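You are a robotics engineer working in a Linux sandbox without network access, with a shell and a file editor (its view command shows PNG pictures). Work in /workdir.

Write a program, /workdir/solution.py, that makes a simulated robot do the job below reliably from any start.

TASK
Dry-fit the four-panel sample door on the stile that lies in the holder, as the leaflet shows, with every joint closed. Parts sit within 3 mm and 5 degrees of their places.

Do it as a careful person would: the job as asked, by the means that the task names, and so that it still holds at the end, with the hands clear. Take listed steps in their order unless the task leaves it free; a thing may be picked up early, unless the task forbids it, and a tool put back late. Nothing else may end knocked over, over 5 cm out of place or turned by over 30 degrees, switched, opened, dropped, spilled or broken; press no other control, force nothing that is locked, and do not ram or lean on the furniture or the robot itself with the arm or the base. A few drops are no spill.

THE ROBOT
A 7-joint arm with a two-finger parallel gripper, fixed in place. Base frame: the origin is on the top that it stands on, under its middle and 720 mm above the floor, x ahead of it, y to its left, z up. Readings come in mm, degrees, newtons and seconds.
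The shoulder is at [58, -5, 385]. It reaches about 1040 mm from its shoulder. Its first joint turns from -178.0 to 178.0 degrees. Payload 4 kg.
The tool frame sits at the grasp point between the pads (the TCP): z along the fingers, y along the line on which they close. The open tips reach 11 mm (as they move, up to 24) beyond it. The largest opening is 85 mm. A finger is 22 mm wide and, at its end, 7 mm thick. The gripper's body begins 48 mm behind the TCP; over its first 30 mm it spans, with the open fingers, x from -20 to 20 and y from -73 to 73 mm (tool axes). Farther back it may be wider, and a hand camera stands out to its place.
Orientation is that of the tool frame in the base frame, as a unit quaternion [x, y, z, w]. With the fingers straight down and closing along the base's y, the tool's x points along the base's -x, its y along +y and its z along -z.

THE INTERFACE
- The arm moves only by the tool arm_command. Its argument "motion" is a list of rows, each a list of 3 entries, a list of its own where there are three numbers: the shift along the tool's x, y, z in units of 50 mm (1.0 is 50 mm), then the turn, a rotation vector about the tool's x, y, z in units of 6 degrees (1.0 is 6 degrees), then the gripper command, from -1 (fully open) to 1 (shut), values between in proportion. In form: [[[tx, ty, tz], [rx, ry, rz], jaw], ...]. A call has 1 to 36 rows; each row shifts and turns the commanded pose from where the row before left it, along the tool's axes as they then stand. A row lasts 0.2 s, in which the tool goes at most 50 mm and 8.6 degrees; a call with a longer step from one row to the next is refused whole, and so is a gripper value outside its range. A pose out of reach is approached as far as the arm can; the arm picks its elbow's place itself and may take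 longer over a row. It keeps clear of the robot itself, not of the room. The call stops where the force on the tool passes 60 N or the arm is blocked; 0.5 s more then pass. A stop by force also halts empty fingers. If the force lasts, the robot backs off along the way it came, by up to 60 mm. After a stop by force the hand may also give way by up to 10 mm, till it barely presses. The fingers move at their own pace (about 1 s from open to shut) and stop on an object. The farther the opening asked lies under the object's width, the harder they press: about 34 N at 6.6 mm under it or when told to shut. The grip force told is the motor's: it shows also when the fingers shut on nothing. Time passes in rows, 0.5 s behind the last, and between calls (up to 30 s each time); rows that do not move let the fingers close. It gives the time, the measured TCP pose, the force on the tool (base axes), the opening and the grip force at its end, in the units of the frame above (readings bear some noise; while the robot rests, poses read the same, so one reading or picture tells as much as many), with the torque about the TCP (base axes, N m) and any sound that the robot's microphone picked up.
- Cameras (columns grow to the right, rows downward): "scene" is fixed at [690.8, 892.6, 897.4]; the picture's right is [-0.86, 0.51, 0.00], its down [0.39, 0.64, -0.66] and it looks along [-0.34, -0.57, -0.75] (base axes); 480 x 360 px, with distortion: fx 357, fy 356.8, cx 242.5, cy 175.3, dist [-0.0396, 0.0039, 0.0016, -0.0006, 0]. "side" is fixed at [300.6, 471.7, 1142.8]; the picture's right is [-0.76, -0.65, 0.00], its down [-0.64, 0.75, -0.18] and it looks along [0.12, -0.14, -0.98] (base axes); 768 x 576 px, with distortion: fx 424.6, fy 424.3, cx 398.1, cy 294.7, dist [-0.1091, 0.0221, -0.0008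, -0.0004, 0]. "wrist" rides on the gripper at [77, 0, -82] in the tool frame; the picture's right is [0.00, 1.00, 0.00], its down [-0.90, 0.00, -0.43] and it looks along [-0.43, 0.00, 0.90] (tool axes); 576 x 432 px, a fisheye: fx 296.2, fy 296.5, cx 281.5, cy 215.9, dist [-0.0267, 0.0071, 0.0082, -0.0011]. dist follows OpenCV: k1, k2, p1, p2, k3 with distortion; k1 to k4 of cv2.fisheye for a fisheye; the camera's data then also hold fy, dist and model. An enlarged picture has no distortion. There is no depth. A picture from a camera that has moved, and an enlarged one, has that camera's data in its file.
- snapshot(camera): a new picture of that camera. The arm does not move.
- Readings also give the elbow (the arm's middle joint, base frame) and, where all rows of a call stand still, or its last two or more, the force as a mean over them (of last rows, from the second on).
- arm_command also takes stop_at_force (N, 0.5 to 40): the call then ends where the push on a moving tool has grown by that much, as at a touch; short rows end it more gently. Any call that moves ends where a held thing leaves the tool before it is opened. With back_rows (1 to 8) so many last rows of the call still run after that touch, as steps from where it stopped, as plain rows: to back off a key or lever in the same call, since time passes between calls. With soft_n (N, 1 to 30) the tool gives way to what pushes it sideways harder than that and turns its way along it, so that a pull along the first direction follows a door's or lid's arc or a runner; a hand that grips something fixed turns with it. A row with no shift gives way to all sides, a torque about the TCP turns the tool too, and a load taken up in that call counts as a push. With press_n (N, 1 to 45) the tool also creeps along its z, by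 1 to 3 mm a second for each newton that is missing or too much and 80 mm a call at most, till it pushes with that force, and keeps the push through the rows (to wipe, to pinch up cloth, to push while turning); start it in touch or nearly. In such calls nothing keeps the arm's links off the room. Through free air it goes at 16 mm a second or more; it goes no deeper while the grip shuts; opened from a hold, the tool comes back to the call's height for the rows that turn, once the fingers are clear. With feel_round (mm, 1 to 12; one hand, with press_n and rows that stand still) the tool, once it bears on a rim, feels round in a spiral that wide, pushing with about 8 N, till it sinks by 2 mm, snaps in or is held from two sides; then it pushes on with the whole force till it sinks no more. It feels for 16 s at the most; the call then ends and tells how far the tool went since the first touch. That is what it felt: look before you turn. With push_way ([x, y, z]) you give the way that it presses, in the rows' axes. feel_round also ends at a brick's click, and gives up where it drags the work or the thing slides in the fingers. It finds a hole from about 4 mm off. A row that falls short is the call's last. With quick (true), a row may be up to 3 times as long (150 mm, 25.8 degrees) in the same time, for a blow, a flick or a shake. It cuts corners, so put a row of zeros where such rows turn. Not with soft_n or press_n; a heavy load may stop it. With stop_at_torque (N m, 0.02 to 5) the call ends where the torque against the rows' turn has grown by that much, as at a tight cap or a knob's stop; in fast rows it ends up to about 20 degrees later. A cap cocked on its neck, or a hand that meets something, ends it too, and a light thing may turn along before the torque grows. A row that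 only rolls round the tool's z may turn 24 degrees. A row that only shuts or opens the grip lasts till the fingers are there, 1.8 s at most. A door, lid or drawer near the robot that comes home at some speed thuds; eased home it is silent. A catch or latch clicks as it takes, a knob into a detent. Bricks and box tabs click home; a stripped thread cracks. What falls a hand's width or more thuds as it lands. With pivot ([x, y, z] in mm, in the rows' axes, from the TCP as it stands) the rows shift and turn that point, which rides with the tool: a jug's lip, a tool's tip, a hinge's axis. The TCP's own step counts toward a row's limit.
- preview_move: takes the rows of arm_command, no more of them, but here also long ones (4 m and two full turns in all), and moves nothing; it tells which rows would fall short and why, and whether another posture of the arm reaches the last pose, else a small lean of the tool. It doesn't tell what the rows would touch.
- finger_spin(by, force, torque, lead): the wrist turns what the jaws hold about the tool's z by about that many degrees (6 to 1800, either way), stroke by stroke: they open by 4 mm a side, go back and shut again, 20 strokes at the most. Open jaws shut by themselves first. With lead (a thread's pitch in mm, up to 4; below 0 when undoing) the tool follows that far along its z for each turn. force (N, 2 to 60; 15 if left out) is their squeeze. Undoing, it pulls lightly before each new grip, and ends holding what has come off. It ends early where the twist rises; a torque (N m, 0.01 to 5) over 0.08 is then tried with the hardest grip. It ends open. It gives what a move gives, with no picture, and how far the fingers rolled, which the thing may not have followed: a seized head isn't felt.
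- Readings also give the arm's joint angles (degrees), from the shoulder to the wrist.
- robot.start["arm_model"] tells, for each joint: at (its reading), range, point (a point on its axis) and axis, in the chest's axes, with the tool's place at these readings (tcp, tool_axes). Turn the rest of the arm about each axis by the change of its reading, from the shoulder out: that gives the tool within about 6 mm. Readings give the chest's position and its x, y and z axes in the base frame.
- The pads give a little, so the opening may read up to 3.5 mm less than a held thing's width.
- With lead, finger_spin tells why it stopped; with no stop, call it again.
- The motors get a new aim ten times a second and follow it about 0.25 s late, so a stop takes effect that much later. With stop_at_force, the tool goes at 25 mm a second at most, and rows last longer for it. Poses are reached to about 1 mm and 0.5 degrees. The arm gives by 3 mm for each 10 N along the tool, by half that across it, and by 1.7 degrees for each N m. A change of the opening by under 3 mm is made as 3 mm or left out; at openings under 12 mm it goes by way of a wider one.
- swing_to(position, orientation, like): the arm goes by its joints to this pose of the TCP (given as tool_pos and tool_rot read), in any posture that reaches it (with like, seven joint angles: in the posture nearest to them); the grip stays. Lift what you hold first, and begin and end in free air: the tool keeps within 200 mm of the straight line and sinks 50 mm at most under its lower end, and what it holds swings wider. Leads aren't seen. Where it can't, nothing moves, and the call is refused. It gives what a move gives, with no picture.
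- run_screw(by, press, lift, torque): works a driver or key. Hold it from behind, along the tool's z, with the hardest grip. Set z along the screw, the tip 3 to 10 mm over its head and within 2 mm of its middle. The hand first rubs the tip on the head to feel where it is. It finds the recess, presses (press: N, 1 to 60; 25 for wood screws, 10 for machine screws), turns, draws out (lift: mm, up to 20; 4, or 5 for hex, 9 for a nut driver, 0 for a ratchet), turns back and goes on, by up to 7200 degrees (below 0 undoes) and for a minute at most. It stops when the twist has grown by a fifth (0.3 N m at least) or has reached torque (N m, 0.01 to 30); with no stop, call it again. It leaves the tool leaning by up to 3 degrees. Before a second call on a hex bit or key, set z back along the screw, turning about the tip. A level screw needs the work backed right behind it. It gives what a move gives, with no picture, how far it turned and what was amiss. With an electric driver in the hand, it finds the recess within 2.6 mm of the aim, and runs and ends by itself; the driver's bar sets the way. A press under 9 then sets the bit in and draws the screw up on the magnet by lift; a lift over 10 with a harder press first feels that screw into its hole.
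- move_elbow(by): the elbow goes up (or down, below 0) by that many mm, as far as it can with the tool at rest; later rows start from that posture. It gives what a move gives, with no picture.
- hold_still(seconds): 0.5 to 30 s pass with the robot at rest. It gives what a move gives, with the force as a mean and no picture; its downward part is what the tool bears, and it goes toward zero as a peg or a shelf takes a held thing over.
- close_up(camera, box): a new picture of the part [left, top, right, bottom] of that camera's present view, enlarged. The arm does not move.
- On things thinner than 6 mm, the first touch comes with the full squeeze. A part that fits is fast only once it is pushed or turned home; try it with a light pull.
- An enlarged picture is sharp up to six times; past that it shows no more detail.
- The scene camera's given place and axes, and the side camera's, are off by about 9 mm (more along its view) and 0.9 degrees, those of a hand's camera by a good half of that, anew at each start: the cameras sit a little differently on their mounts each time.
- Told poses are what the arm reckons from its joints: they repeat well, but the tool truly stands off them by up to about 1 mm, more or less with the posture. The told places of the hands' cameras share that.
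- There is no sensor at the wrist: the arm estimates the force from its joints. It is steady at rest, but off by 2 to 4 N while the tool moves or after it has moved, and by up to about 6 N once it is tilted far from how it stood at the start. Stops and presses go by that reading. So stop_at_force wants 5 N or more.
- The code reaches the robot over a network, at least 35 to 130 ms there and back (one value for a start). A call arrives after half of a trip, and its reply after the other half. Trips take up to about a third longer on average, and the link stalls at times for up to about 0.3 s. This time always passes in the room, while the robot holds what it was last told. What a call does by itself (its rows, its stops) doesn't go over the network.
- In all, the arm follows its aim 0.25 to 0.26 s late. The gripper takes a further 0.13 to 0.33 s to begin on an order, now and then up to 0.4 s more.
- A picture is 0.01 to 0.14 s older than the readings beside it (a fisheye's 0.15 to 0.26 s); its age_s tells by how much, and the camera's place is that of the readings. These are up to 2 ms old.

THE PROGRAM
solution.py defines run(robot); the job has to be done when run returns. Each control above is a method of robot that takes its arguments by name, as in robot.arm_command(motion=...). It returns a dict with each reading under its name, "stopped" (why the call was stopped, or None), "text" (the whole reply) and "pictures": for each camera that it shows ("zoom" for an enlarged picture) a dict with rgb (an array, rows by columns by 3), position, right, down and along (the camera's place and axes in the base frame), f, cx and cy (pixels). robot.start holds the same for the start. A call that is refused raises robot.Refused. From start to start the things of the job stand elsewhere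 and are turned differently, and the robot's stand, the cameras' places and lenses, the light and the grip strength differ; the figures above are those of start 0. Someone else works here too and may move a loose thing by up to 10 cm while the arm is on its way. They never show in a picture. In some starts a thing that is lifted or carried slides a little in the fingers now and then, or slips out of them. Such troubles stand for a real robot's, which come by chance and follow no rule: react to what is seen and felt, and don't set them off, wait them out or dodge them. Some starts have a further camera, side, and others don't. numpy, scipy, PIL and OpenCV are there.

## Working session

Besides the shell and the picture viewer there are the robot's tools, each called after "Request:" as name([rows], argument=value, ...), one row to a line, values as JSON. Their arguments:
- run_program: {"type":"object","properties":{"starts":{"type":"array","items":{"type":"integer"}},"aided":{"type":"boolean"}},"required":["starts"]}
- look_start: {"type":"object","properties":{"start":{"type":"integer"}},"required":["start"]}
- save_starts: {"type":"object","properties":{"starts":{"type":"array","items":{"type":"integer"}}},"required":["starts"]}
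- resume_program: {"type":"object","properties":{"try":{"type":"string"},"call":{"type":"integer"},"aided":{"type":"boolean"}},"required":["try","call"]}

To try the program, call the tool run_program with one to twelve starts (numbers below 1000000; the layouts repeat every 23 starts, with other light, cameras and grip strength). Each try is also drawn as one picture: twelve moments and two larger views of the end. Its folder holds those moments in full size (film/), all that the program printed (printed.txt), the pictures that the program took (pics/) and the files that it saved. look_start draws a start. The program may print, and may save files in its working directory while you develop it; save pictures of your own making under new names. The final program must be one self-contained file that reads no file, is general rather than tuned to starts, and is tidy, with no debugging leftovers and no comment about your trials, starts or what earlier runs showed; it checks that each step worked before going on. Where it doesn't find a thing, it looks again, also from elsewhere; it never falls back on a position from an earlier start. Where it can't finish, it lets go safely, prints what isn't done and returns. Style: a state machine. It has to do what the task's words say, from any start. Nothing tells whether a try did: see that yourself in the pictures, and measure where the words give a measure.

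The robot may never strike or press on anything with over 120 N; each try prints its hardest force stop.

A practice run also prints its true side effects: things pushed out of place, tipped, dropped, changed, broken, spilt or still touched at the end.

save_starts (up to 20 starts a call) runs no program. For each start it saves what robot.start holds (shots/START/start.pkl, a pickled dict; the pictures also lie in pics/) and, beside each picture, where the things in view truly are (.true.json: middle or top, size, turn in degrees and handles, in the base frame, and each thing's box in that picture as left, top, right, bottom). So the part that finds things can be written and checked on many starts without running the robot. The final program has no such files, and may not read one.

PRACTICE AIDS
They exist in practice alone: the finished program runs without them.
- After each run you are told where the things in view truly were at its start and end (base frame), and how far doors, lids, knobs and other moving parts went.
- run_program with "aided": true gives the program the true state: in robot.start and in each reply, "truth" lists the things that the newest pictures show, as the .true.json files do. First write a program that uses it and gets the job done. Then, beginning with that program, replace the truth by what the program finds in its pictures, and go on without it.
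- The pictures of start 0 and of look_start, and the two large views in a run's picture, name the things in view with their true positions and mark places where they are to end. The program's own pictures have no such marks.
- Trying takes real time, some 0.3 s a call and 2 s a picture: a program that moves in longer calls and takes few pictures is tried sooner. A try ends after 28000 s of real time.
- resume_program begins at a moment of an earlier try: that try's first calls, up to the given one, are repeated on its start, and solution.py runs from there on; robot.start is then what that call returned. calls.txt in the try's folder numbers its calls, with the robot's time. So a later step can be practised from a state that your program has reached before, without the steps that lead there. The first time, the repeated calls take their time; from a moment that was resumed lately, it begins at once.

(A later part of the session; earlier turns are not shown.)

```bash
cd /workdir; cat src/e_bench.py
```

```text
# ----------------------------------------------------------------------------
# The parts of the door and where things are on the bench
# ----------------------------------------------------------------------------

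HALF_TURNS = [np.eye(4), spin(x=180), spin(z=180), spin(y=180)]
TURNED_OVER = {0: spin(z=180), 2: spin(x=180)}      # swaps the sides at the two ends of an axis
UPRIGHT, ON_END, ON_SIDE = np.eye(4), spin(y=90), spin(x=90)
cost_of = operator.attrgetter("cost")


@dataclasses.dataclass(eq=False)
class Grip:
    """The tool in a part's frame, and the part's axis and width between the fingers."""
    cost: float
    pose: np.ndarray
    axis: int
    width: float

    def holds(self, opening):
        return self.width - 4.5 < opening < self.width + 2.5

    def opening(self, extra=0.0):
        """An opening that leaves the fingers well clear of the part."""
        return min(self.width + (24 if self.width > 35 else 16) + extra, Arm.FULL_OPENING)


@dataclasses.dataclass(eq=False)
class Place:
    """The seat, a slot or a spot: a level frame under a part, and the part's pose in that frame."""
    cost: float
    kind: str
    site: np.ndarray
    rest: np.ndarray

    @property
    def target(self):
        return self.site @ self.rest


class Part:
    """A piece of the door, with its seat in the frame of the stile in the holder."""

    def __init__(self, step, kind, size, shape, x, z):
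        self.step, self.kind, self.size, self.shape = step, kind, size, shape
        self.name = f"{size} {kind} (step {step})"
        self.seat = shift(x, 0, z)
        self.tenoned = kind in ("rail", "stile")
        self.twins = HALF_TURNS[:1 if kind == "stile" else 2 if size in ("wide", "narrow") else 4]
        self.gates = self.find_gates()
        self.clear = self.gates[0] + (0 if self.tenoned else TENON)     # the height at which it clears the door
        self.last = None        # its pose in the base frame when that was last known
        self.known = False
        self.held = None        # its pose in the tool frame, while it is in the fingers
        self.astray = False     # it no longer stands as it was laid out
        self.fitted = False
        self.failures = []      # tool poses from which taking it did not work out

    @property
    def pose(self):
        return self.last if self.known else None

    @pose.setter
    def pose(self, pose):
        self.known = pose is not None
        self.last = pose if self.known else self.last

    def find_gates(self):
        """The heights over its seat at which it has to find an opening."""
        if self.tenoned:
            return [TENON, TENON - GROOVE_DEPTH]
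        shoulder = STILE_HEIGHT / 2 + RAIL - self.seat[2, 3] - self.shape.low[2]
        return [shoulder] + [shoulder - GROOVE_DEPTH] * (self.kind == "muntin")

    def change_places(self, other):
        """Let two pieces of the same shape stand for each other."""
        self.pose, self.astray, other.pose, other.astray = other.pose, other.astray, self.pose, self.astray

    def has_failed(self, tool):
        """Whether taking it from about this pose has gone wrong more than once."""
        twists = [between(tool, failure) for failure in self.failures]
        return sum(norm(twist[:3]) < 15 and norm(twist[3:]) < 12 for twist in twists) > 1

    def turn_in(self, fit):
        """The half turn that sets a fit right, if the part has one groove and that shows on its other side."""
        across, doubt = {"wide": (0, 2), "narrow": (0, 2), "top": (2, 8)}.get(self.size, (None, None))
        return TURNED_OVER[across] if doubt and groove_evidence(fit, across) < -doubt else None

    def pose_in(self, fit):
        turn = self.turn_in(fit)
        return fit.pose if turn is None else fit.pose @ turn

    def likeliest(self, pose):
        """The pose or its reverse, end for end: the one in which the ends have moved less since they were seen."""
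        ends = np.outer((-1, 1), (self.shape.high[0], 0, 0))
        return min((pose, pose @ spin(z=180)), key=lambda end: norm(apply(end, ends) - apply(self.last, ends)).sum())

    def resting(self, turn):
        """Its pose over a level frame on which it rests, turned so."""
        return raised(turn, -apply(turn, self.shape.corners())[:, 2].min())

    def settled(self, pose):
        """The nearest pose in which it lies flat on the bench."""
        up = pose[:3, np.abs(pose[2, :3]).argmax()]
        lean = np.degrees(np.cross(up * np.sign(up[2]), (0, 0, 1)))
        return shift(*pose[:2, 3]) @ self.resting(spin(*lean) @ shift(*-pose[:3, 3]) @ pose)

    def fitting_grips(self):
        """Ways to hold it while it goes into the door."""
        if self.kind == "rail":
            return [Grip((lean + 28) / 5, shift(z=RAIL / 2 - 12) @ hand_down(side, lean), 0, RAIL_WIDTH[self.size])
                    for lean in (-28, -18, -8, 4) for side in (-90, 90)] + self.any_grips()
        half, width = self.shape.high[0], 2 * self.shape.high[1]
        tips = self.shape.high[2] - {"panel": 32, "muntin": 21, "stile": 27}[self.kind]
        grips = []
        for lean, x in itertools.product((0, 10, 15, 20, 25, 30, -12), (0, 15, 24, 31, 38, 45)):
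            if x <= (0 if self.kind == "stile" else half - 24):
                pose = shift(x, 0, tips) @ hand_down(0, lean) @ shift(z=-finger_reach(width))
                end_hidden = apply(pose, HAND_CAMERA)[0] < half + 8
                cost = abs(lean) / 8 + x / 20 + 3 * end_hidden
                grips += [Grip(cost, turn @ pose, 1, width) for turn in (UPRIGHT, spin(z=180))]
        return grips

    def sides(self):
        """(closing axis, depth axis, frame) for each side to take it from; frames have x along it and z outward."""
        units, long = np.eye(3), int(self.shape.high.argmax())
        ends = (1, -1) if self.kind == "stile" else (1,)
        for axis, side, end in itertools.product({0, 1, 2} - {long}, (1, -1), ends):
            deep, frame = 3 - long - axis, np.eye(4)
            x, z = end * units[long], side * units[deep]
            frame[:3, :3] = np.column_stack([x, np.cross(z, x), z])
            yield axis, deep, frame

    def any_grips(self):
        """Ways to hold it across either of its narrow sides, from square over it to straight at its end."""
        half, grips = self.shape.high, []
        farthest = min(half.max() - 32, 48)
        for (axis, deep, frame), lean, along in itertools.product(self.sides(), (0, 15, 30, 45, 55, 62, 75, 90),
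                                                                  (0, 0.5, 1)):
            over_bench = 2 + 11.5 * np.sin(np.radians(lean)) * (lean < 70) - half[deep]
            deepest = max(half[deep] - 32, over_bench)
            for shallow in (0, 7) if deepest + 13 <= half[deep] and self.kind != "panel" else (0,):
                grips += grips_at(frame @ shift(along * farthest, 0, deepest + shallow), lean, axis, 2 * half[axis],
                                  10 + 2 * abs(along - lean / 62) + shallow / 2)
        return grips

    def slight_grips(self):
        """Ways to get some hold of it among other things: anywhere along it, by a mere edge or by a tenon."""
        half, grips = self.shape.high, []
        farthest = {"rail": RAIL / 2 - 8, "stile": 80}.get(self.kind, half.max() - 16)
        for axis, deep, frame in self.sides():
            by_rim = self.kind == "panel" and axis == 1
            holds = [(along, half[deep], TONGUE if by_rim else 2 * half[axis], depth)
                     for along in np.linspace(0, farthest, 5) for depth in ((9,) if by_rim else (9, 14, 22))]
            if self.kind == "rail":
                tongue = (half[0] - 9, TONGUE / 2)
                holds += [(RAIL / 2 + 13.5, tongue[deep], 2 * tongue[axis], depth) for depth in (10, 14, 20)]
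            for (along, top, width, depth), lean in itertools.product(holds, (0, 20, -20, 40)):
                grips += grips_at(frame @ shift(along, 0, top - depth), lean, axis, width,
                                  28 + along / 20 + abs(lean) / 20 - depth / 3)
        return grips


def grips_at(tips, lean, axis, width, cost):
    """The two grips, with the camera on either side, that have the finger tips at this frame."""
    return [Grip(cost, tips @ spin(y=lean) @ hand_down(camera) @ shift(z=-finger_reach(width)), axis, width)
            for camera in (0, 180)]


def door_parts():
    """The parts in the order of the leaflet's steps."""
    floor = STILE_HEIGHT / 2 - GROOVE_DEPTH
    core = MUNTIN_HEIGHT - 2 * GROOVE_DEPTH
    parts = [Part(2, "rail", name, RAILS[name], x, (STILE_HEIGHT + RAIL) / 2)
             for name, x in reversed(RAIL_PLACE.items())]
    for step, kind, shapes, z in ((3, "panel", PANELS, floor + PANEL_HEIGHT / 2),
                                  (4, "muntin", MUNTINS, floor + PANEL_HEIGHT + core / 2),
                                  (5, "panel", PANELS, floor + core + 1.5 * PANEL_HEIGHT)):
        parts += [Part(step, kind, bay, shapes[bay], x, z) for bay, x in BAY_PLACE.items()]
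    return parts + [Part(6, "stile", "top", TOP_STILE, 0, STILE_HEIGHT + RAIL)]


class Bench:
    """What is known of the things on the bench."""

    ON_BENCH = (4, 4, 1.5, 0.2, 0.2, 2)

    def __init__(self):
        self.parts = door_parts()
        self.door = None
        self.calibrated = False
        self.fixtures = {ROBOT_PLATE: np.eye(4)}
        self.survey = None
        self.level = None       # the cells of the survey where a part could be put down

    def things(self, *without):
        """Shapes and poses of all that is known, without some parts or shapes."""
        known = list(self.fixtures.items())
        if self.door is not None:
            known += [(STILE, self.door), (HOLDER, at_height(self.door, 0))]
        known += [(p.shape, p.pose) for p in self.parts if p.pose is not None and p not in without]
        return [(shape, pose) for shape, pose in known if shape not in without]

    def near(self, point, *without, within=260):
        return [(shape, pose) for shape, pose in self.things(*without)
                if shape.distance(apply(inverse(pose), [point]))[0] < within]

    def rails(self):
        return [part for part in self.parts if part.kind == "rail"]

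    def loose(self):
        return [part for part in self.parts if not part.fitted]

    def laid_out(self, kind):
        return [part for part in self.loose() if part.kind == kind and not part.astray]

    def way_in(self, part):
        """Shapes and poses that fill the room which a part needs over its seat."""
        return [(part.shape, raised(self.door @ part.seat, up)) for up in np.arange(0, part.clear + 40, 20)]

    def in_the_way(self, part, things, within):
        """The other loose parts that are within some distance of (shape, pose) things, the nearest first."""
        gaps = {other: clearance(other.shape, other.pose, things, within + 1) for other in self.loose()
                if other is not part and other.pose is not None}
        return sorted((other for other in gaps if gaps[other] < within), key=gaps.get)

    # -- finding things as they are laid out

    def find_door(self, views, middle):
        """Find the stile in the holder, and which way round it lies."""
        for _, holder in Survey(views, middle, 400).candidates(HOLDER_OUTLINE, 3):
            stile = raised(holder, STILE_TOP - STILE_HEIGHT / 2)
            fits = [Fit([view], STILE_IN_HOLDER, stile, (6, 6, 5, 0.5, 0.5, 1)) for view in views]
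            fits = [Fit(fit.views, STILE, fit.pose, (1.5, 1.5, 1.5, 0.3, 0.3, 0.3), [(HOLDER, holder)]) for fit in fits]
            fits = [fit for fit in fits if fit.score > 0.85 and fit.count > 300]
            darker = sum(mortise_contrast(fit.views[0], fit.pose) for fit in fits)
            if abs(darker) > 20:
                x, y, _ = np.mean([fit.pose[:3, 3] for fit in fits], 0)
                self.door = shift(x, y, STILE_TOP - STILE_HEIGHT / 2) @ spin(z=yaw_of(holder) + 180 * (darker < 0))
                return True
        return False

    def find_loose_parts(self, views):
        """Find the parts that stand in their racks or on the bench; those that don't show have no pose."""
        self.survey = survey = Survey(views, self.door[:3, 3], 700)
        survey.claim(HOLDER, at_height(self.door, 0))
        before = {part: part.pose for part in self.loose() if not part.astray}
        for part in before:
            part.pose = None
        for part in self.loose():
            if part.pose is not None:
                fit = Fit(views, part.shape, part.pose, np.repeat((2, 1), 3), self.near(part.pose[:3, 3], part))
                note("still there", part.name, round(fit.score, 2), fit.count)
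                part.pose = None if fit.score < 0.55 and fit.count > 60 else part.pose
        self.fixtures[LEAFLET] = find_leaflet(survey)
        for kind, rack, outline, slots, floor in (("rail", BLOCK, BLOCK_OUTLINE, BLOCK_SLOTS, 34 - TENON),
                                                  ("panel", STAND, STAND_OUTLINE, STAND_SLOTS, SLOT_FLOOR)):
            places = [self.fixtures.pop(rack, None)] + [pose for _, pose in survey.candidates(outline, 3)]
            pose = self.best_place(rack, places, 0.55)
            if pose is not None:
                self.fixtures[rack] = pose
                self.share_out(self.laid_out(kind), [pose @ shift(0, y, floor) for y in slots])
        flat = self.laid_out("stile") + self.laid_out("muntin")[::-1]
        for part in flat:
            outline = STILE_OUTLINE if part.kind == "stile" else MUNTIN_OUTLINE[part.size]
            places = [self.along_door(pose) @ part.resting(UPRIGHT) for _, pose in survey.candidates(outline, 12)
                      if survey.stands_free(part.shape, pose)]
            part.pose = self.best_place(part.shape, [before[part]] + places[:4], 0.75)
        self.level = survey.bare | survey.cover([(p.shape, p.pose) for p in flat if p.pose is not None], margin=4)

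    def along_door(self, pose):
        """The pose, turned end for end if its x runs against that of the door."""
        return pose @ spin(z=180 * opposed(pose, self.door))

    def best_place(self, shape, places, least):
        fits = [Fit(self.survey.views, shape, pose, self.ON_BENCH, self.near(pose[:3, 3]))
                for pose in places if pose is not None]
        best = max(fits, key=lambda fit: fit.score + fit.support[:2].min(), default=None)
        note("place", [(round(f.score, 2), f.support[:2].round(2)) for f in fits])
        if best is None or best.score < least:
            return None
        self.survey.claim(shape, best.pose)
        return best.pose

    def share_out(self, parts, slots):
        """Tell which of the parts stands in which slot of a rack."""
        if not parts:
            return
        fits = {shape: [Fit(self.survey.views, shape, raised(slot, shape.high[2]), (1.5, 1.5, 1, 0.7, 0.7, 0.7),
                            self.near(slot[:3, 3])) for slot in slots] for shape in {part.shape for part in parts}}
        scores = np.array([[(fit.score + fit.support[0]) / 2 for fit in fits[part.shape]] for part in parts])
        note("slots", scores.round(2).tolist())
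        for i, j in zip(*linear_sum_assignment(-scores)):
            shape, pose = parts[i].shape, fits[parts[i].shape][j].pose
            if scores[i, j] > 0.68 and not self.in_the_way(parts[i], [(shape, pose)], -3):
                parts[i].pose = pose

    # -- finding a part that lies anyhow

    def guess_fallen(self, part, survey, count, close_ups=(), searched=()):
        """Poses of a part that would account for the wood that shows where none should."""
        racks = [(shape, pose) for shape, pose in self.things() if shape in (HOLDER, BLOCK, STAND)]
        others = [(shape, pose) for shape, pose in self.things() if shape in (LEAFLET, ROBOT_PLATE)]
        parts = self.things(part, HOLDER, *self.fixtures)
        maps = wood_maps(survey, parts, racks, others + [(ROBOT_POSTS, np.eye(4))])
        hull = Hull(survey, maps, self.things(part) + [(COLUMN, shift(*place[:2])) for place in searched])
        return hull.search(part.shape, count, [Contours(view) for view in close_ups])

    def find_fallen(self, part, views, middle):
        """Find a part in close pictures of a place, trying it with each of its sides up."""
        guesses = views and self.guess_fallen(part, Survey(views + self.survey.views, middle, 450), 3, views)
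        if not guesses:
            return
        long = np.eye(3)[part.shape.high.argmax()]
        rolls = {"panel": (0,), "muntin": (0, 90)}.get(part.kind, (0, 90, 180, 270)[:8 // max(len(part.twins), 2)])
        others = self.near(guesses[0][:3, 3], part)
        fits = [Fit(views, part.shape, guess @ spin(*(roll * long)), np.r_[4, 4, 4, 2.5 + 4 * long], others)
                for guess in guesses for roll in rolls]
        note("fallen", [(round(f.score, 2), f.count) for f in fits])
        best = max(fits, key=lambda fit: (fit.score - 0.5) * fit.count)
        best = Fit(views, part.shape, best.pose, np.r_[2, 2, 2, 1 + long], others)
        if best.score > 0.65 and best.support[:3].min() > 0.57 and self.could_rest(part, best.pose):
            note("found", twist_of(best.pose).round(1), best.score, best.support.round(2), fit=best)
            pose = part.pose_in(best)
            if part.kind == "stile":
                pose = self.along_door(pose) if part.last is None else part.likeliest(pose)
            part.pose, part.astray = pose, True

    def could_rest(self, part, pose):
        """Whether a part in this pose would be borne by something, and not be sunk into the bench or the door."""
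        lowest = apply(pose, part.shape.points)[:, 2].min()
        door = self.things(*self.loose(), *self.fixtures)
        borne = min(lowest, clearance(part.shape, pose, self.things(part))) < 9
        return borne and min(lowest, clearance(part.shape, pose, door)) > -5

    # -- where a part can be put

    def seats(self, part):
        rest = part.resting(UPRIGHT)
        site = self.door @ part.seat @ inverse(rest)
        return [Place(0, "seat", site @ spin(z=yaw), rest) for yaw in (0, 180)[:1 + (len(part.twins) == 4)]]

    def parking_places(self, part):
        """Slots and spots in which the part would rest safely."""
        in_slots, on_spots = {"rail": ((), (ON_SIDE, ON_END)),
                              "panel": ((UPRIGHT, ON_END), (ON_SIDE, UPRIGHT)),
                              "muntin": ((ON_END,), (UPRIGHT, ON_SIDE)),
                              "stile": ((), (UPRIGHT, ON_END, ON_SIDE))}[part.kind]
        places = [Place(0, "slot", self.fixtures[STAND] @ shift(0, y, SLOT_FLOOR), part.resting(turn))
                  for turn in in_slots for y in STAND_SLOTS if STAND in self.fixtures]
        places = [place for place in places if clearance(part.shape, place.target, self.things(part, STAND)) > 5]
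        for turn in on_spots:
            rest = part.resting(turn)
            corner = np.abs(apply(turn, part.shape.high))
            tippy = 3 * corner[2] / corner.min()
            places += [Place(cost + tippy, "spot", site, rest) for cost, site in self.free_spots(corner)]
        return [Place(place.cost, place.kind, place.site, part.resting(place.rest @ turn))
                for place in sorted(places, key=cost_of) for turn in HALF_TURNS]

    def is_safe(self, pose):
        """Whether a thing with its middle here is well in from the edge of the bench."""
        ring = pose[:3, 3] + [apply(spin(z=yaw), (90, 0, 0)) for yaw in range(0, 360, 45)]
        columns, rows = np.clip(self.survey.cells(ring), 0, len(self.level) - 1).T
        return self.survey.bench[rows, columns].all()

    def free_spots(self, corner):
        """(cost, level frame) of bare spots that hold a rectangle with this corner."""
        survey = self.survey
        taken = survey.cover([(p.shape, p.pose) for p in self.parts if p.pose is not None and p.held is None])
        room = survey.CELL * cv2.distanceTransform((self.level & ~taken).astype(np.uint8), cv2.DIST_L2, 5)
        middles = survey.grid[::4, ::4][room[::4, ::4] > 20]
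        outline = np.array(list(itertools.product(*[np.linspace(-1, 1, 9)] * 2, [0]))) * np.abs(corner)
        spots = []
        for yaw in yaw_of(self.door) + np.arange(0, 180, 30):
            cells = np.clip(survey.cells(middles[:, None] + apply(spin(z=yaw), outline)[:, :2]), 0, len(room) - 1)
            margins = room[cells[..., 1], cells[..., 0]].min(1)
            costs = np.where(margins > 10, np.abs(norm(middles) - 450) / 60 + np.maximum(45 - margins, 0) / 8, np.inf)
            for _ in range(4):
                if costs.min(initial=np.inf) < np.inf:
                    middle = middles[costs.argmin()]
                    spots.append((costs.min(), shift(*middle) @ spin(z=yaw)))
                    costs[norm(middles - middle) < 110] = np.inf
        return spots


def mortise_contrast(view, stile):
    """How much darker the groove is where only this way round would have mortises."""
    x = np.r_[np.linspace(-166, -152, 6), np.linspace(-28, -4, 10)]
    points = [apply(stile, np.column_stack([side * x, 0 * x, 0 * x + 12])) for side in (1, -1)]
    seen = view.sees(points[0], []) & view.sees(points[1], [])
    if not seen.any():
        return 0.0
    mortise, groove = (view.sample(view.project(p[seen]), 0.7).mean() for p in points)
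    return float(groove - mortise)


def groove_evidence(fit, across):
    """Above zero if a part's one groove shows on the side where its fit has it, below zero if on the other.

    across is the part's axis that runs from that side to the other.
    """
    evidence, turned = 0.0, fit.pose @ TURNED_OVER[across]
    for view, (sign, pose) in itertools.product(fit.views, ((1, fit.pose), (-1, turned))):
        probe = Probe(view, fit.shape, pose, fit.others, 4)
        points = np.abs(fit.shape.points[probe.index])
        in_groove = (points[:, 1] < GROOVE / 2 + 0.1) & (points[:, across] > fit.shape.high[across] - GROOVE_DEPTH - 0.1)
        evidence += sign * (probe.match(np.zeros(6), 1.0)[1][in_groove] - 0.2).sum()
    note("groove", evidence)
    return evidence
```

```bash
cd /workdir; cat src/f_plan.py src/g_steer.py
```

```text
# ----------------------------------------------------------------------------
# Planning: a grip that takes a part to its seat, or to a place on the way there
# ----------------------------------------------------------------------------

@dataclasses.dataclass
class Plan:
    cost: float
    grip: Grip
    place: Place
    short: float = 0.0          # how far above the place the hand has to let go
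    source: np.ndarray = None   # the pose of the part that the grip refers to
    opening: float = 0.0        # of the hand as it comes down
    aside: float = 0.0          # how far off centre it comes down


class Planner:
    """Searches the grips of a part, and the places where it could be put down and taken anew."""

    MOST_TILT = 63.0
    MOST_STOPS = 3

    def __init__(self, arm, bench, part):
        self.arm, self.bench, self.part = arm, bench, part
        self.things = bench.things(part) + [(ROBOT_POSTS, np.eye(4))]
        self.onward, self.route, self.entry = map(functools.cache, (self.onward, self.route, self.entry))
        self.fitting_grips, self.any_grips, self.slight_grips = (
            sorted(grips, key=cost_of) for grips in (part.fitting_grips(), part.any_grips(), part.slight_grips()))

    def places(self):
        return self.bench.parking_places(self.part)

    def plan(self):
        """The first leg of the way with the fewest stops from where the part is to its seat."""
        if self.bench.in_the_way(self.part, self.bench.way_in(self.part), 0):
            return None
        here = Place(0, "here", self.part.pose, np.eye(4))
        return next(filter(None, (self.route(here, stops) for stops in range(self.MOST_STOPS + 1))), None)

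    def parking(self, grip):
        """Where to put the part down from the grip in which it is."""
        return next(filter(None, (self.onward(grip, stops) for stops in (1, 2))), None)

    def route(self, place, stops):
        """The best way to take the part from a place, if its seat is to come after so many stops."""
        grips = self.any_grips + self.slight_grips * (place.kind == "here") if stops else self.fitting_grips
        best = None
        for grip, twin in itertools.product(grips, range(len(self.part.twins))):
            if best and grip.cost >= (best.grip.cost + 4 if stops else best.cost):
                break
            source = place.target @ self.part.twins[twin]
            if not self.within_reach(source @ grip.pose) or (stops and not self.entry(place, twin, grip)):
                continue
            onward = self.onward(grip, stops)
            if onward and (not best or onward.cost < best.cost) and self.entry(place, twin, grip):
                cost, opening, aside = self.entry(place, twin, grip)
                if not best or onward.cost + cost < best.cost:
                    best = Plan(onward.cost + cost, grip, onward.place, onward.short, source, opening, aside)
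        return best

    def entry(self, place, twin, grip):
        """(cost, opening, how far off centre) with which the hand gets round the part, if it does."""
        source = place.target @ self.part.twins[twin]
        if self.part.has_failed(source @ grip.pose):
            return None
        options = [(abs(aside), grip.opening(2 * abs(aside)), aside) for aside in (0, 4, -4, 9, -9)]
        if place.kind == "here":
            options += [(12, min(grip.width + 5 + 2 * abs(aside), Arm.FULL_OPENING), aside) for aside in (0, 3, -3)]
        for cost, opening, aside in options:
            cost += self.hand_cost(source, grip, opening, aside, least_gap=1)
            if cost < np.inf:
                return cost, opening, aside
        return None

    def onward(self, grip, stops):
        """The best place for a part in this grip, if the seat is to come after so many stops."""
        plans = self.stopovers(grip, stops) if stops else self.seatings(grip)
        return min(itertools.islice(plans, 4), key=cost_of, default=None)

    def seatings(self, grip):
        for place in self.bench.seats(self.part):
            if self.arm.room(raised(place.target, self.part.clear + 30) @ grip.pose) < 2:
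                continue
            for short in range(0, 40, 3) if self.part.step in (3, 4) else (0,):
                cost = grip.cost + short + self.hand_cost(raised(place.target, short), grip, grip.opening())
                if cost < np.inf:
                    yield Plan(cost, grip, place, short)
                    break

    def stopovers(self, grip, stops):
        for place in self.places:
            rest = self.within_reach(place.target @ grip.pose) and self.route(place, stops - 1)
            cost = self.hand_cost(place.target, grip, grip.opening()) if rest else np.inf
            if cost < np.inf:
                yield Plan(grip.cost + place.cost + cost + rest.cost, grip, place)

    def removal(self, blocked):
        """A leg that takes the part well out of the way of some (shape, pose) things."""
        self.places = [place for place in self.places if clearance(self.part.shape, place.target, blocked, 70) == 70]
        return self.route(Place(0, "here", self.part.pose, np.eye(4)), 1)

    def touches(self, point):
        """Tool poses in which the shut fingers stand on a point."""
        for lean, side in itertools.product((0, 12, 24, -12), (0, 180, 90, -90)):
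            tips = shift(*point) @ shift(z=11 * np.sin(np.radians(abs(lean))))
            yield tips @ hand_down(yaw_of(self.bench.door) + side, lean) @ shift(z=-finger_reach(0))

    def is_free(self, tool):
        return self.within_reach(tool) and clearance(hand_shape(0), tool, self.things) > 3

    def dragging(self):
        """The tool poses between which the shut fingers would slide the part to where it can be taken."""
        slides = sorted((slide for share in (0, 0.4, -0.4, 0.75, -0.75) for slide in self.slides(share)),
                        key=operator.itemgetter(0))
        promising = (slide for slide in slides[:250] if self.can_take(slide[1]))
        for _, _, start, end in itertools.chain(promising, slides[:40]):
            for tool in self.touches(start):
                way = [shift(*step) @ tool for step in np.linspace(0, end - start, 7)]
                if all(map(self.is_free, way)):
                    return way[0], way[-1]
        return None

    def slides(self, share):
        """(cost, final pose, start, end) for a finger that drags the part by a point along its top."""
        shape, half = self.part.shape, self.part.shape.high.max()
        along = half * self.part.pose[:3, shape.high.argmax()]
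        plumb = self.part.pose[:3, 3] + share * along + np.outer(np.arange(half, -1, -1), (0, 0, 1))
        start = plumb[shape.holds(apply(inverse(self.part.pose), plumb)).argmax()]
        if not any(map(self.is_free, self.touches(start))):
            return
        things = self.bench.near(start, self.part, within=600)
        least = min(clearance(shape, self.part.pose, things), 0) - 2.5
        for yaw in yaw_of(self.bench.door) + np.arange(0, 360, 15):
            step = apply(spin(z=yaw), (20, 0, 0))
            pose, tip = self.part.pose, start
            for length in range(20, 300, 20):
                ahead = np.sign(share) * np.hypot(share, 1) * half * pose[:3, shape.high.argmax()]
                turn = np.degrees(np.cross(ahead, step)[2] / max(ahead @ ahead, 1))
                pose, tip = shift(*(tip + step)) @ spin(z=turn) @ shift(*-tip) @ pose, tip + step
                if clearance(shape, pose, things) < least or not self.bench.is_safe(pose):
                    break
                if length >= 40:
                    final = self.part.settled(pose)
                    far = max(norm(final[:2, 3]) - 650, 0)
                    yield length / 12 + far / 5 + 12 * abs(share) - clearance(shape, final, things, 45), final, start, tip

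    def can_take(self, pose):
        """Whether the hand would get round the part with ease, if it lay so."""
        return any(self.hand_cost(pose @ twin, grip, grip.opening(8)) < np.inf
                   for grip in self.any_grips[:24] for twin in self.part.twins)

    def within_reach(self, tool):
        return (tilt_of(tool) < self.MOST_TILT and abs(tool[2, 1]) < 0.7
                and self.arm.room(tool, withdrawn(tool, 60), raised(tool, 140)) > 2)

    def hand_cost(self, pose, grip, opening, aside=0.0, least_gap=3.0):
        """How tight it is for the hand at a part with this pose; infinite if it can't get there."""
        tool = pose @ grip.pose @ shift(y=aside)
        if not self.within_reach(tool):
            return np.inf
        opened, shut = hand_shape(round(opening)), hand_shape(round(grip.width))
        if min(apply(tool, np.vstack(hand.solids))[:, 2].min() for hand in (opened, shut)) < 1:
            return np.inf
        limb = np.vstack([self.arm.forearm(tool), apply(tool, np.outer((0, -90, -180, -270), (0, 0, 1)))])
        distances = [shape.distance(apply(inverse(place), limb)) for shape, place in self.things]
        if min(distance[:4].min() for distance in distances) < 55:
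            return np.inf
        things = [thing for thing, distance in zip(self.things, distances) if distance.min() < 130]
        gap = clearance(shut, tool, things, 5.0)
        for stand in (withdrawn(tool, back) for back in (0, 20, 55)):
            gap = clearance(opened, stand, things, gap)
            if gap < least_gap or clearance(opened, stand, [(self.part.shape, pose)], 2.0) < 1:
                return np.inf
        return (1.5 * max(4 - gap, 0) + 0.4 * max(20 - self.arm.room(tool, raised(tool, 70)), 0)
                + (max(tilt_of(tool) - 30, 0) / 12) ** 2)


# ----------------------------------------------------------------------------
# Steering a held part into its place
# ----------------------------------------------------------------------------

class Steering:
    """Takes a held part down over a place, and learns on the way by how much the arm misses."""

    TOUCH = 10.0        # N: ends a move that should meet nothing
    DEPTH = 3.6         # how far a part is eased into an opening

    def __init__(self, arm, part, grip, place, aside):
        self.arm, self.part, self.grip, self.place, self.aside = arm, part, grip, place, np.array(aside)
        self.half_length = np.abs(place.rest[0, :3]) @ part.shape.high
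        self.trim = self.last_trim = np.zeros(6)

    def misfit(self):
        """The twist from the place to the held part, taken at its foot."""
        return between(self.place.site, self.arm.pose @ self.part.held @ inverse(self.place.rest))

    def height(self):
        return self.misfit()[2]

    def higher_end(self):
        misfit = self.misfit()
        return misfit[2] + np.radians(abs(misfit[4])) * self.half_length

    def steer(self, height, gain=(0.5, 0.5, 0.3, 0, 0, 0), **options):
        """Take the part's foot to a height over the place; gives what is missing."""
        goal = np.r_[self.aside, height, 0, 0, 0]
        tool = self.place.site @ from_twist(goal + self.trim) @ self.place.rest @ inverse(self.part.held)
        self.arm.follow([tool], step=6, turn=1.5, rest=2, **options)
        if not self.grip.holds(self.arm.opening):
            raise Trouble("the part slipped out")
        error = goal - self.misfit()
        self.last_trim, self.trim = self.trim, np.clip(self.trim + np.multiply(gain, error), -2, 2)
        note("      steer", goal[:3].round(1), error.round(2), self.arm.force.round(1))
        return error

    def sink(self, height, **options):
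        self.steer(height, (0.3, 0.3, 0, 0, 0, 0), **options)

    def square_up(self, height):
        """Turn the part in free air until it stands as it should."""
        slack = np.array([0.5, 1.5, 1]) * np.r_[1, [min(np.degrees(0.35 / self.half_length), 0.4)] * 2]
        for count in range(14):
            error = self.steer(height, (0.5,) * 6)
            if (np.abs(error[3:]) < slack * (1 + count / 14)).all():
                self.trim[3:] = self.last_trim[3:]
                break

    def ease_in(self, gate):
        """Line the part up just over an opening and ease it in; False if the hand is held up."""
        if self.height() > gate + 14:
            self.steer(gate + 8, stop_at_force=self.TOUCH)
            if self.arm.stopped:
                return False
        height = min(self.height(), gate + 8)
        for count in range(8):
            height = max(height - 2.5, min(height, gate + 2.2) - 0.1)
            error = self.steer(height)
            if height < gate + 2.4 and norm(error[:2]) < 0.3 + 0.04 * count:
                break
        self.trim[:2] = self.last_trim[:2]
        self.sink(gate - 0.8)
        self.sink(gate - self.DEPTH)
        return not self.arm.stopped and self.height() < gate - self.DEPTH / 2

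    def lower(self, short, force):
        """Go down until the part bears with this force, or is that far short of its place."""
        for height in np.r_[np.arange(self.height() - 30, short + 8, -30), short or -3.5]:
            self.sink(height, stop_at_force=force)
            if self.arm.stopped:
                break
        note("seated at", self.misfit().round(2), self.arm.force, self.arm.stopped)
```

```bash
cd /workdir; sed -n 1,340p src/h_job.py
```

```text
# ----------------------------------------------------------------------------
# The job
# ----------------------------------------------------------------------------

State = enum.Enum("State", "FIND_DOOR CALIBRATE SURVEY HUNT CHOOSE MAKE_ROOM DRAG APPROACH GRASP CARRY ALIGN ENTER "
                           "BACK_OFF LOWER RELEASE INSPECT PRESS PARK SET_DOWN RECOVER GIVE_UP CLEAR END")


class Job:
    """The state machine: each state is the method of that name and returns the next state."""

    HAND_HEIGHT = 245.0     # of the empty hand over the bench while it travels
    CLEAR_HEIGHT = 325.0    # and where it may swing freely
    CARRY_HEIGHT = 65.0     # least height of a carried part
    HOVER = 22.0            # of a part over its first opening
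    OPEN_JOINT = 1.8        # a joint that gapes by more is pressed home
    NUDGES = ((0, 0), (0.8, 0), (0, 0), (1.6, 0), (0.3, 1), (0.3, -1),      # offsets along and across the door to
              (-0.9, 0), (0, 1.8), (0, -1.8), (-2, 0), (2.5, 0))            # try in turn where a part does not go in
    LOOKOUTS = ((0, -40), (-90, 110), (80, -130), (40, 40))
    MOST_TRIES = 30

    def __init__(self, robot):
        self.robot = robot
        self.arm = Arm(robot)
        self.bench = Bench()
        self.part = self.plan = self.steering = None
        self.felt_gap = np.inf
        self.free_end = 1       # the end of the part that went down when its other end last caught
        self.tries = collections.Counter()

    def run(self):
        state = State.FIND_DOOR
        while state is not State.END:
            if self.count(state) > self.MOST_TRIES and state not in (State.GIVE_UP, State.CLEAR):
                state = State.GIVE_UP
            note("==", state.name, self.part.name if self.part else "", self.arm.reply["t"], self.arm.reply["joint angles"])
            try:
                state = getattr(self, state.name.lower())()
            except (Trouble, self.robot.Refused) as trouble:
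                print(f"{state.name}: {trouble}")
                state = {State.GIVE_UP: State.CLEAR, State.CLEAR: State.END}.get(state, State.RECOVER)
        left = ", ".join(part.name for part in self.bench.loose())
        print(f"Not done, still to fit: {left}." if left else "The door is fitted, with every joint closed.")

    def count(self, event):
        """How often this has now happened with the present part."""
        self.tries[event, self.part] += 1
        return self.tries[event, self.part]

    def carrying(self):
        return self.part is not None and self.part.held is not None

    # -- getting about and looking

    def hand_points(self):
        return hand_shape(round(self.arm.opening)).points

    def travel(self, goal, step=30.0):
        """Go up, over everything on the way and down to the goal; a carried part stays as low as it can."""
        arm, body = self.arm, self.hand_points()
        arm.anchors = {}
        if self.carrying():
            relief, floor = Relief(self.bench.things(self.part)), self.CARRY_HEIGHT
            body = np.vstack([body, apply(self.part.held, self.part.shape.points)])
            way = arm.way_to(at_height(goal, arm.aim[2, 3]), 0.8 * step, 5.5)
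            way = [arm.aim, *map(self.off_the_robot, way[:-1]), way[-1]]
        else:
            relief, floor = Relief(self.bench.things()), self.HAND_HEIGHT
            if arm.far_from(self.aloft(goal), 30):
                arm.move(self.aloft(arm.aim), step=step)
                arm.swing(self.aloft(goal))
            way = [arm.aim] + arm.way_to(goal, 0.9 * step, 7.5)
        heights = np.array([tool[2, 3] + relief.lift(apply(tool, body), floor) for tool in way])
        for _ in range(3 if self.carrying() and self.part.kind == "stile" else 1):
            heights = np.maximum(heights, np.r_[heights[1:], 0])
        heights = np.maximum.accumulate(heights) if self.carrying() else np.maximum(heights, np.r_[0, heights[:-1]])
        arm.move(*map(arm.eased, map(at_height, way, heights)), goal, step=step, turn=8)
        arm.raise_elbow()

    def off_the_robot(self, tool):
        """The pose, moved outward till the carried part is clear of the robot."""
        part, outward = self.part, apply(spin(z=self.arm.bearing(tool[:3, 3])), (5, 0, 0))
        while clearance(part.shape, at_height(tool @ part.held, 250), [(ROBOT_POSTS, np.eye(4))], 20) < 20:
            tool = shift(*outward) @ tool
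        return tool

    def aloft(self, tool):
        """The pose raised, if need be, to where the hand may swing freely."""
        tops = [apply(pose, shape.corners())[:, 2].max() for shape, pose in self.bench.things()]
        height = max(self.CLEAR_HEIGHT, max(tops) + 60)
        return self.arm.eased(raised(tool, max(height - apply(tool, self.hand_points())[:, 2].min(), 0)))

    def rise(self):
        """Take the empty hand up, well clear of everything, and the arm to its usual posture."""
        self.arm.move(self.aloft(self.arm.aim))
        if self.arm.far_from(self.arm.aim):
            self.arm.swing(self.arm.aim)

    def look_from(self, *tools):
        """Go to the first of these poses that is well within reach, and stay over the things there."""
        relief = Relief(self.bench.things())
        tools = [raised(tool, relief.lift(apply(tool, self.hand_points()))) for tool in tools]
        tool = max(tools, key=lambda tool: min(self.arm.room(tool), 10))
        if self.arm.room(tool) < 0:
            return False
        self.travel(tool, step=45)
        return True

    def overlook(self, points):
        """Pictures of the bench round some points, from high up."""
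        arm, views = self.arm, []
        for point in points:
            yaws = [arm.bearing(point) + turn for turn in (0, -45, 45, -90, 90)]
            if self.look_from(*(arm.looking_at(apply(spin(z=yaw), (40, 0, 0)) + (*point[:2], 0), yaw, lean, 500, 25 - lean)
                                for yaw in yaws for lean in (12, 20, 28, 2, -8))):
                views.append(arm.snapshot())
        return views

    def look_round(self, point, radius):
        """Enlarged pictures of a place from all the sides that the arm can get to."""
        arm, views = self.arm, []
        for turn, leans in ((-90, (-3, 8, 18)), (0, (-3, 8, 18)), (0, (35, 25)), (90, (-3, 8, 18))):
            yaw = arm.bearing(point) + turn
            if self.look_from(*(arm.looking_at(point, yaw, lean, 370, 8 + max(lean - 20, 0)) for lean in leans)):
                views.append(arm.close_up(point + radius * np.vstack([np.eye(3), -np.eye(3)])))
        return views

    def measure(self, views, shape, guess, spread, *without, pivot=(0, 0, 0)):
        """Fit a shape among the other things."""
        fit = Fit(views, shape, guess, spread, self.bench.near(apply(guess, pivot), *without), pivot)
        note("   fit", between(guess, fit.pose).round(2), "sup", fit.support.round(2), "seen", fit.seen.round(),
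             "score", round(fit.score, 2), fit=fit)
        return fit

    def anchor(self, camera, views, shape, pose, spread, *without, pivot):
        """Shift a camera, till the hand next travels, so that it shows a thing where that is taken to be."""
        if self.carrying():
            without += (self.part,)
            for view in views:
                view.blockers.append((self.part.shape, view.hand @ self.part.held, 0.6))
        fit = self.measure(views, shape, pose, spread, *without, pivot=pivot)
        if fit.score < 0.6 or fit.count < 30:
            return False
        self.arm.anchors[camera] = pose @ inverse(fit.pose)
        for view in views:
            view.pose = self.arm.anchors[camera] @ view.pose
        return True

    # -- finding things

    def find_door(self):
        """Look for the holder in the fixed picture, or else all round with the hand camera."""
        if self.count("door") == 1:
            views = [self.arm.snapshot("scene")]
        else:
            views = self.overlook([apply(spin(z=yaw), (420, 0, 0)) for yaw in (-60, -20, 20, 60)])
        for _, holder in Survey(views).candidates(HOLDER_OUTLINE, 3):
            views = self.overlook([apply(holder, (x, 0, 0)) for x in (-120, 120)])
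            if self.bench.find_door(views, holder[:3, 3]):
                return State.CALIBRATE
        return State.FIND_DOOR if self.tries["door", None] < 3 else State.GIVE_UP

    def calibrate(self):
        """Find how the hand camera sits, and the door's exact place, from six views of its ends."""
        arm, bench = self.arm, self.bench
        sightings = []
        for x, turn, lean, distance in ((180, -80, 10, 230), (180, 0, 25, 420), (180, 80, 10, 330),
                                        (-170, 80, 10, 330), (-170, 0, -15, 420), (-170, -80, 10, 330)):
            point = apply(bench.door, (x, 0, 20))
            yaw = arm.bearing(point) + turn
            if self.look_from(*(arm.looking_at(point, yaw, lean + extra, distance) for extra in (0, -12, 12, -24))):
                sightings.append((arm.close_up(apply(bench.door, slab(120, 30, 0, 20, x))), (x, 0, 20)))
        guesses = [Fit([view], STILE_IN_HOLDER, bench.door, (5, 5, 5, 0.8, 0.8, 0.8), pivot=pivot).pose
                   for view, pivot in sightings]
        for spread in ((2, 0.6), (1.2, 0.2)):
            fits = [self.measure([view], STILE, guess, np.repeat(spread, 3), STILE, pivot=pivot)
                    for (view, pivot), guess in zip(sightings, guesses)]
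            mount, door, agreeing = calibrate([fit for fit in fits if min(fit.score, fit.support[0]) > 0.7], bench.door)
            note("mount", twist_of(mount).round(2), "door", twist_of(door).round(2), agreeing)
            guesses = [door] * len(sightings)
            for view, _ in sightings:
                view.pose = view.told @ mount
        if agreeing < 4:
            return State.FIND_DOOR
        arm.mounts["wrist"], bench.door, bench.calibrated = mount, door, True
        return State.SURVEY

    def survey(self):
        """Find the loose parts; each time that one stays missing, look from elsewhere."""
        x, y = self.LOOKOUTS[(self.tries[State.SURVEY, self.part] - 1) % len(self.LOOKOUTS)]
        views = self.overlook([apply(self.bench.door, (x + along, y, 0)) for along in (-380, -170, 0, 170, 380)])
        note("survey", job=self, views=views)
        self.bench.find_loose_parts(views)
        note([(p.name, None if p.pose is None else twist_of(p.pose).round(1).tolist()) for p in self.bench.loose()])
        if "scene" not in self.arm.mounts:
            self.calibrate_scene()
        return State.HUNT if any(part.pose is None for part in self.bench.loose()) else State.CHOOSE

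    def calibrate_scene(self):
        """Find how the fixed camera sits, from the things that the hand camera has found."""
        arm, door = self.arm, self.bench.door
        things, view = assembly(self.bench.things(ROBOT_PLATE, LEAFLET), 4.0), arm.snapshot("scene")
        eye = view.told[:3, 3]
        fit = Fit([view], things, np.eye(4), (9, 9, 9, 0.9, 0.9, 0.9), pivot=eye)
        note("scene coarse", fit.score, fit.count)
        views = [arm.close_up(apply(fit.pose @ door, slab(220, 200, -30, 60, x, -30)), 0, "scene")
                 for x in (-330, -110, 110, 330)]
        for spread in (5, 3):
            fit = Fit(views, things, fit.pose, np.repeat((spread, spread / 15), 3), pivot=eye)
        note("scene", twist_of(inverse(view.told) @ inverse(fit.pose) @ view.told), fit.score, fit.count)
        if fit.score > 0.65:
            arm.mounts["scene"] = inverse(view.told) @ inverse(fit.pose) @ view.told

    def hunt(self):
        """Find the parts that have fallen, wherever and however they lie; the largest first."""
        bench = self.bench
        for part in sorted(bench.loose(), key=lambda part: -part.shape.high.prod()):
            searched = []
            while part.pose is None and len(searched) < 3:
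                guesses = bench.guess_fallen(part, bench.survey, 1, searched=searched)
                if not guesses:
                    break
                searched.append(guesses[0][:3, 3])
                views = self.look_round(searched[-1], part.shape.high.max() + 45)
                note("hunt", part.name, twist_of(guesses[0]).round(), job=self, views=views)
                bench.find_fallen(part, views, searched[-1])
        return State.CHOOSE

    def choose(self):
        """Take up a part of the leaflet's next step that the hand can get at; first what lies astray."""
        loose = self.bench.loose()
        if not loose:
            return State.CLEAR
        due = [part for part in loose if part.step == loose[0].step]
        if any(part.pose is None for part in due) and self.count("missing") < 3:
            return State.SURVEY
        pairs = [(part, piece) for part in due for piece in loose
                 if piece.shape is part.shape and piece.pose is not None]
        for part, piece in sorted(pairs, key=lambda pair: (not pair[1].astray, pair[1].step)):
            part.change_places(piece)
            plan = Planner(self.arm, self.bench, part).plan()
            if plan:
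                self.part, self.plan, part.pose = part, plan, plan.source
                return State.APPROACH
            note("no plan", part.name, twist_of(part.pose).round())
            part.change_places(piece)
        self.part = due[0]
        if self.count("stuck") > (10 if pairs else 3):
            return State.GIVE_UP
        if pairs and self.tries["stuck", self.part] % 2 == 0:
            self.part = pairs[self.tries["stuck", self.part] // 2 % len(pairs)][1]
            return State.MAKE_ROOM
        for _, piece in pairs:
            piece.pose = None
        return State.SURVEY

    def make_room(self):
        """The hand can't get at the part: put a neighbour somewhere else, if there is one."""
        bench, stuck = self.bench, self.part
        blocked = [(stuck.shape, stuck.pose)]
        for other in bench.in_the_way(stuck, bench.way_in(stuck), 0) + bench.in_the_way(stuck, blocked, 30):
            plan = Planner(self.arm, bench, other).removal(blocked + bench.way_in(stuck)[:1])
            if plan and self.count(other) < 3:
                self.part, self.plan, other.pose = other, plan, plan.source
                return State.APPROACH
        return State.DRAG

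    def drag(self):
        """Slide the part under the shut finger tips to where it lies freer."""
        part, arm = self.part, self.arm
        way = Planner(arm, self.bench, part).dragging()
        if way:
            start, end = way
            note("drag", twist_of(start).round(), twist_of(end).round())
            arm.set_jaw(0)
            self.travel(raised(start, 25))
            arm.follow([raised(start, -12)], step=5, stop_at_force=7)
            note("touched", arm.pose[2, 3] - start[2, 3], arm.force, arm.stopped)
            press = dict(press_n=9, push_way=(-arm.aim[2, :3]).tolist())
            arm.follow([], rest=5, **press)
            note("pressed", arm.pose[2, 3] - start[2, 3], arm.force, arm.stopped)
            arm.follow([at_height(end, arm.aim[2, 3])], step=5, stop_at_force=22, **press)
            note("dragged", between(end, arm.pose), arm.force, arm.stopped)
            arm.follow([raised(arm.aim, 60)], step=10, rest=2)
            arm.aim = arm.pose
        part.pose, part.astray = None, True
        return State.SURVEY

    def not_there(self):
        """The part is not where it was thought to be."""
        self.part.pose = None
        self.part.astray |= self.count("not there") > 2
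        return State.SURVEY

    # -- picking up

    def approach(self):
        """Look at the part from over its grip."""
        part, arm, plan = self.part, self.arm, self.plan
        note("plan", round(plan.cost, 1), twist_of(plan.grip.pose).round(), plan.grip.axis, plan.grip.width, "open", plan.opening, "aside", plan.aside, "short", plan.short,
             plan.place.kind, twist_of(plan.place.target).round(), "tilts", tilt_of(part.pose @ plan.grip.pose), tilt_of(plan.place.target @ plan.grip.pose))
        arm.set_jaw(plan.opening)
        tool = part.pose @ plan.grip.pose
        above = raised(tool, {"rail": 75, "stile": 335}.get(part.kind, 150))
        if part.kind != "rail" and tilt_of(tool) < 31:
            above = shift(*(0.7 * (part.pose[:3, 3] - apply(above, HAND_CAMERA))[:2])) @ above
        part.failures.append(tool)
        if not self.look_from(above, raised(tool, 150), raised(tool, 70), tool @ shift(z=-150), tool @ shift(z=-90)):
            raise Trouble("the part is out of reach")
        view = arm.close_up(apply(part.pose, part.shape.points), 14)
        fit = self.measure([view], part.shape, part.pose, self.spread_of_rest((3, 3, 1.5, 0.7, 0.3, 1.5)), part)
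        if fit.score < 0.6 or fit.support[:3][fit.seen[:3] > 6].min(initial=1) < 0.4:
            return self.not_there()
        part.pose, turn = fit.pose, part.turn_in(fit)
        if turn is not None and self.count("turned over") % 3:
            part.pose = fit.pose @ turn
            part.failures.pop()
            return State.CHOOSE
        return State.GRASP

    def spread_of_rest(self, upright):
        """How far off the part's pose may be; given for a part that stands upright."""
        if self.part.astray:
            return np.repeat(0.6 * np.reshape(upright, (2, 3)).max(1), 3)
        return upright

    def grasp(self):
        """Look once more from near by, take the part and lift it."""
        part, arm, plan = self.part, self.arm, self.plan
        offset = plan.grip.pose @ shift(y=plan.aside)
        far, near = (withdrawn(part.pose @ offset, by) for by in (75, 60))
        arm.move(arm.eased(at_height(far, max(arm.aim[2, 3], far[2, 3]))))
        arm.move(far, near, step=10, stop_at_force=1.5 * Steering.TOUCH)
        view = arm.close_up(apply(part.pose, part.shape.points))
        fit = self.measure([view], part.shape, part.pose, self.spread_of_rest((1, 1, 0.7, 0.3, 0.2, 0.5)), part)
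        if fit.score < 0.6:
            return self.not_there()
        part.pose = fit.pose
```

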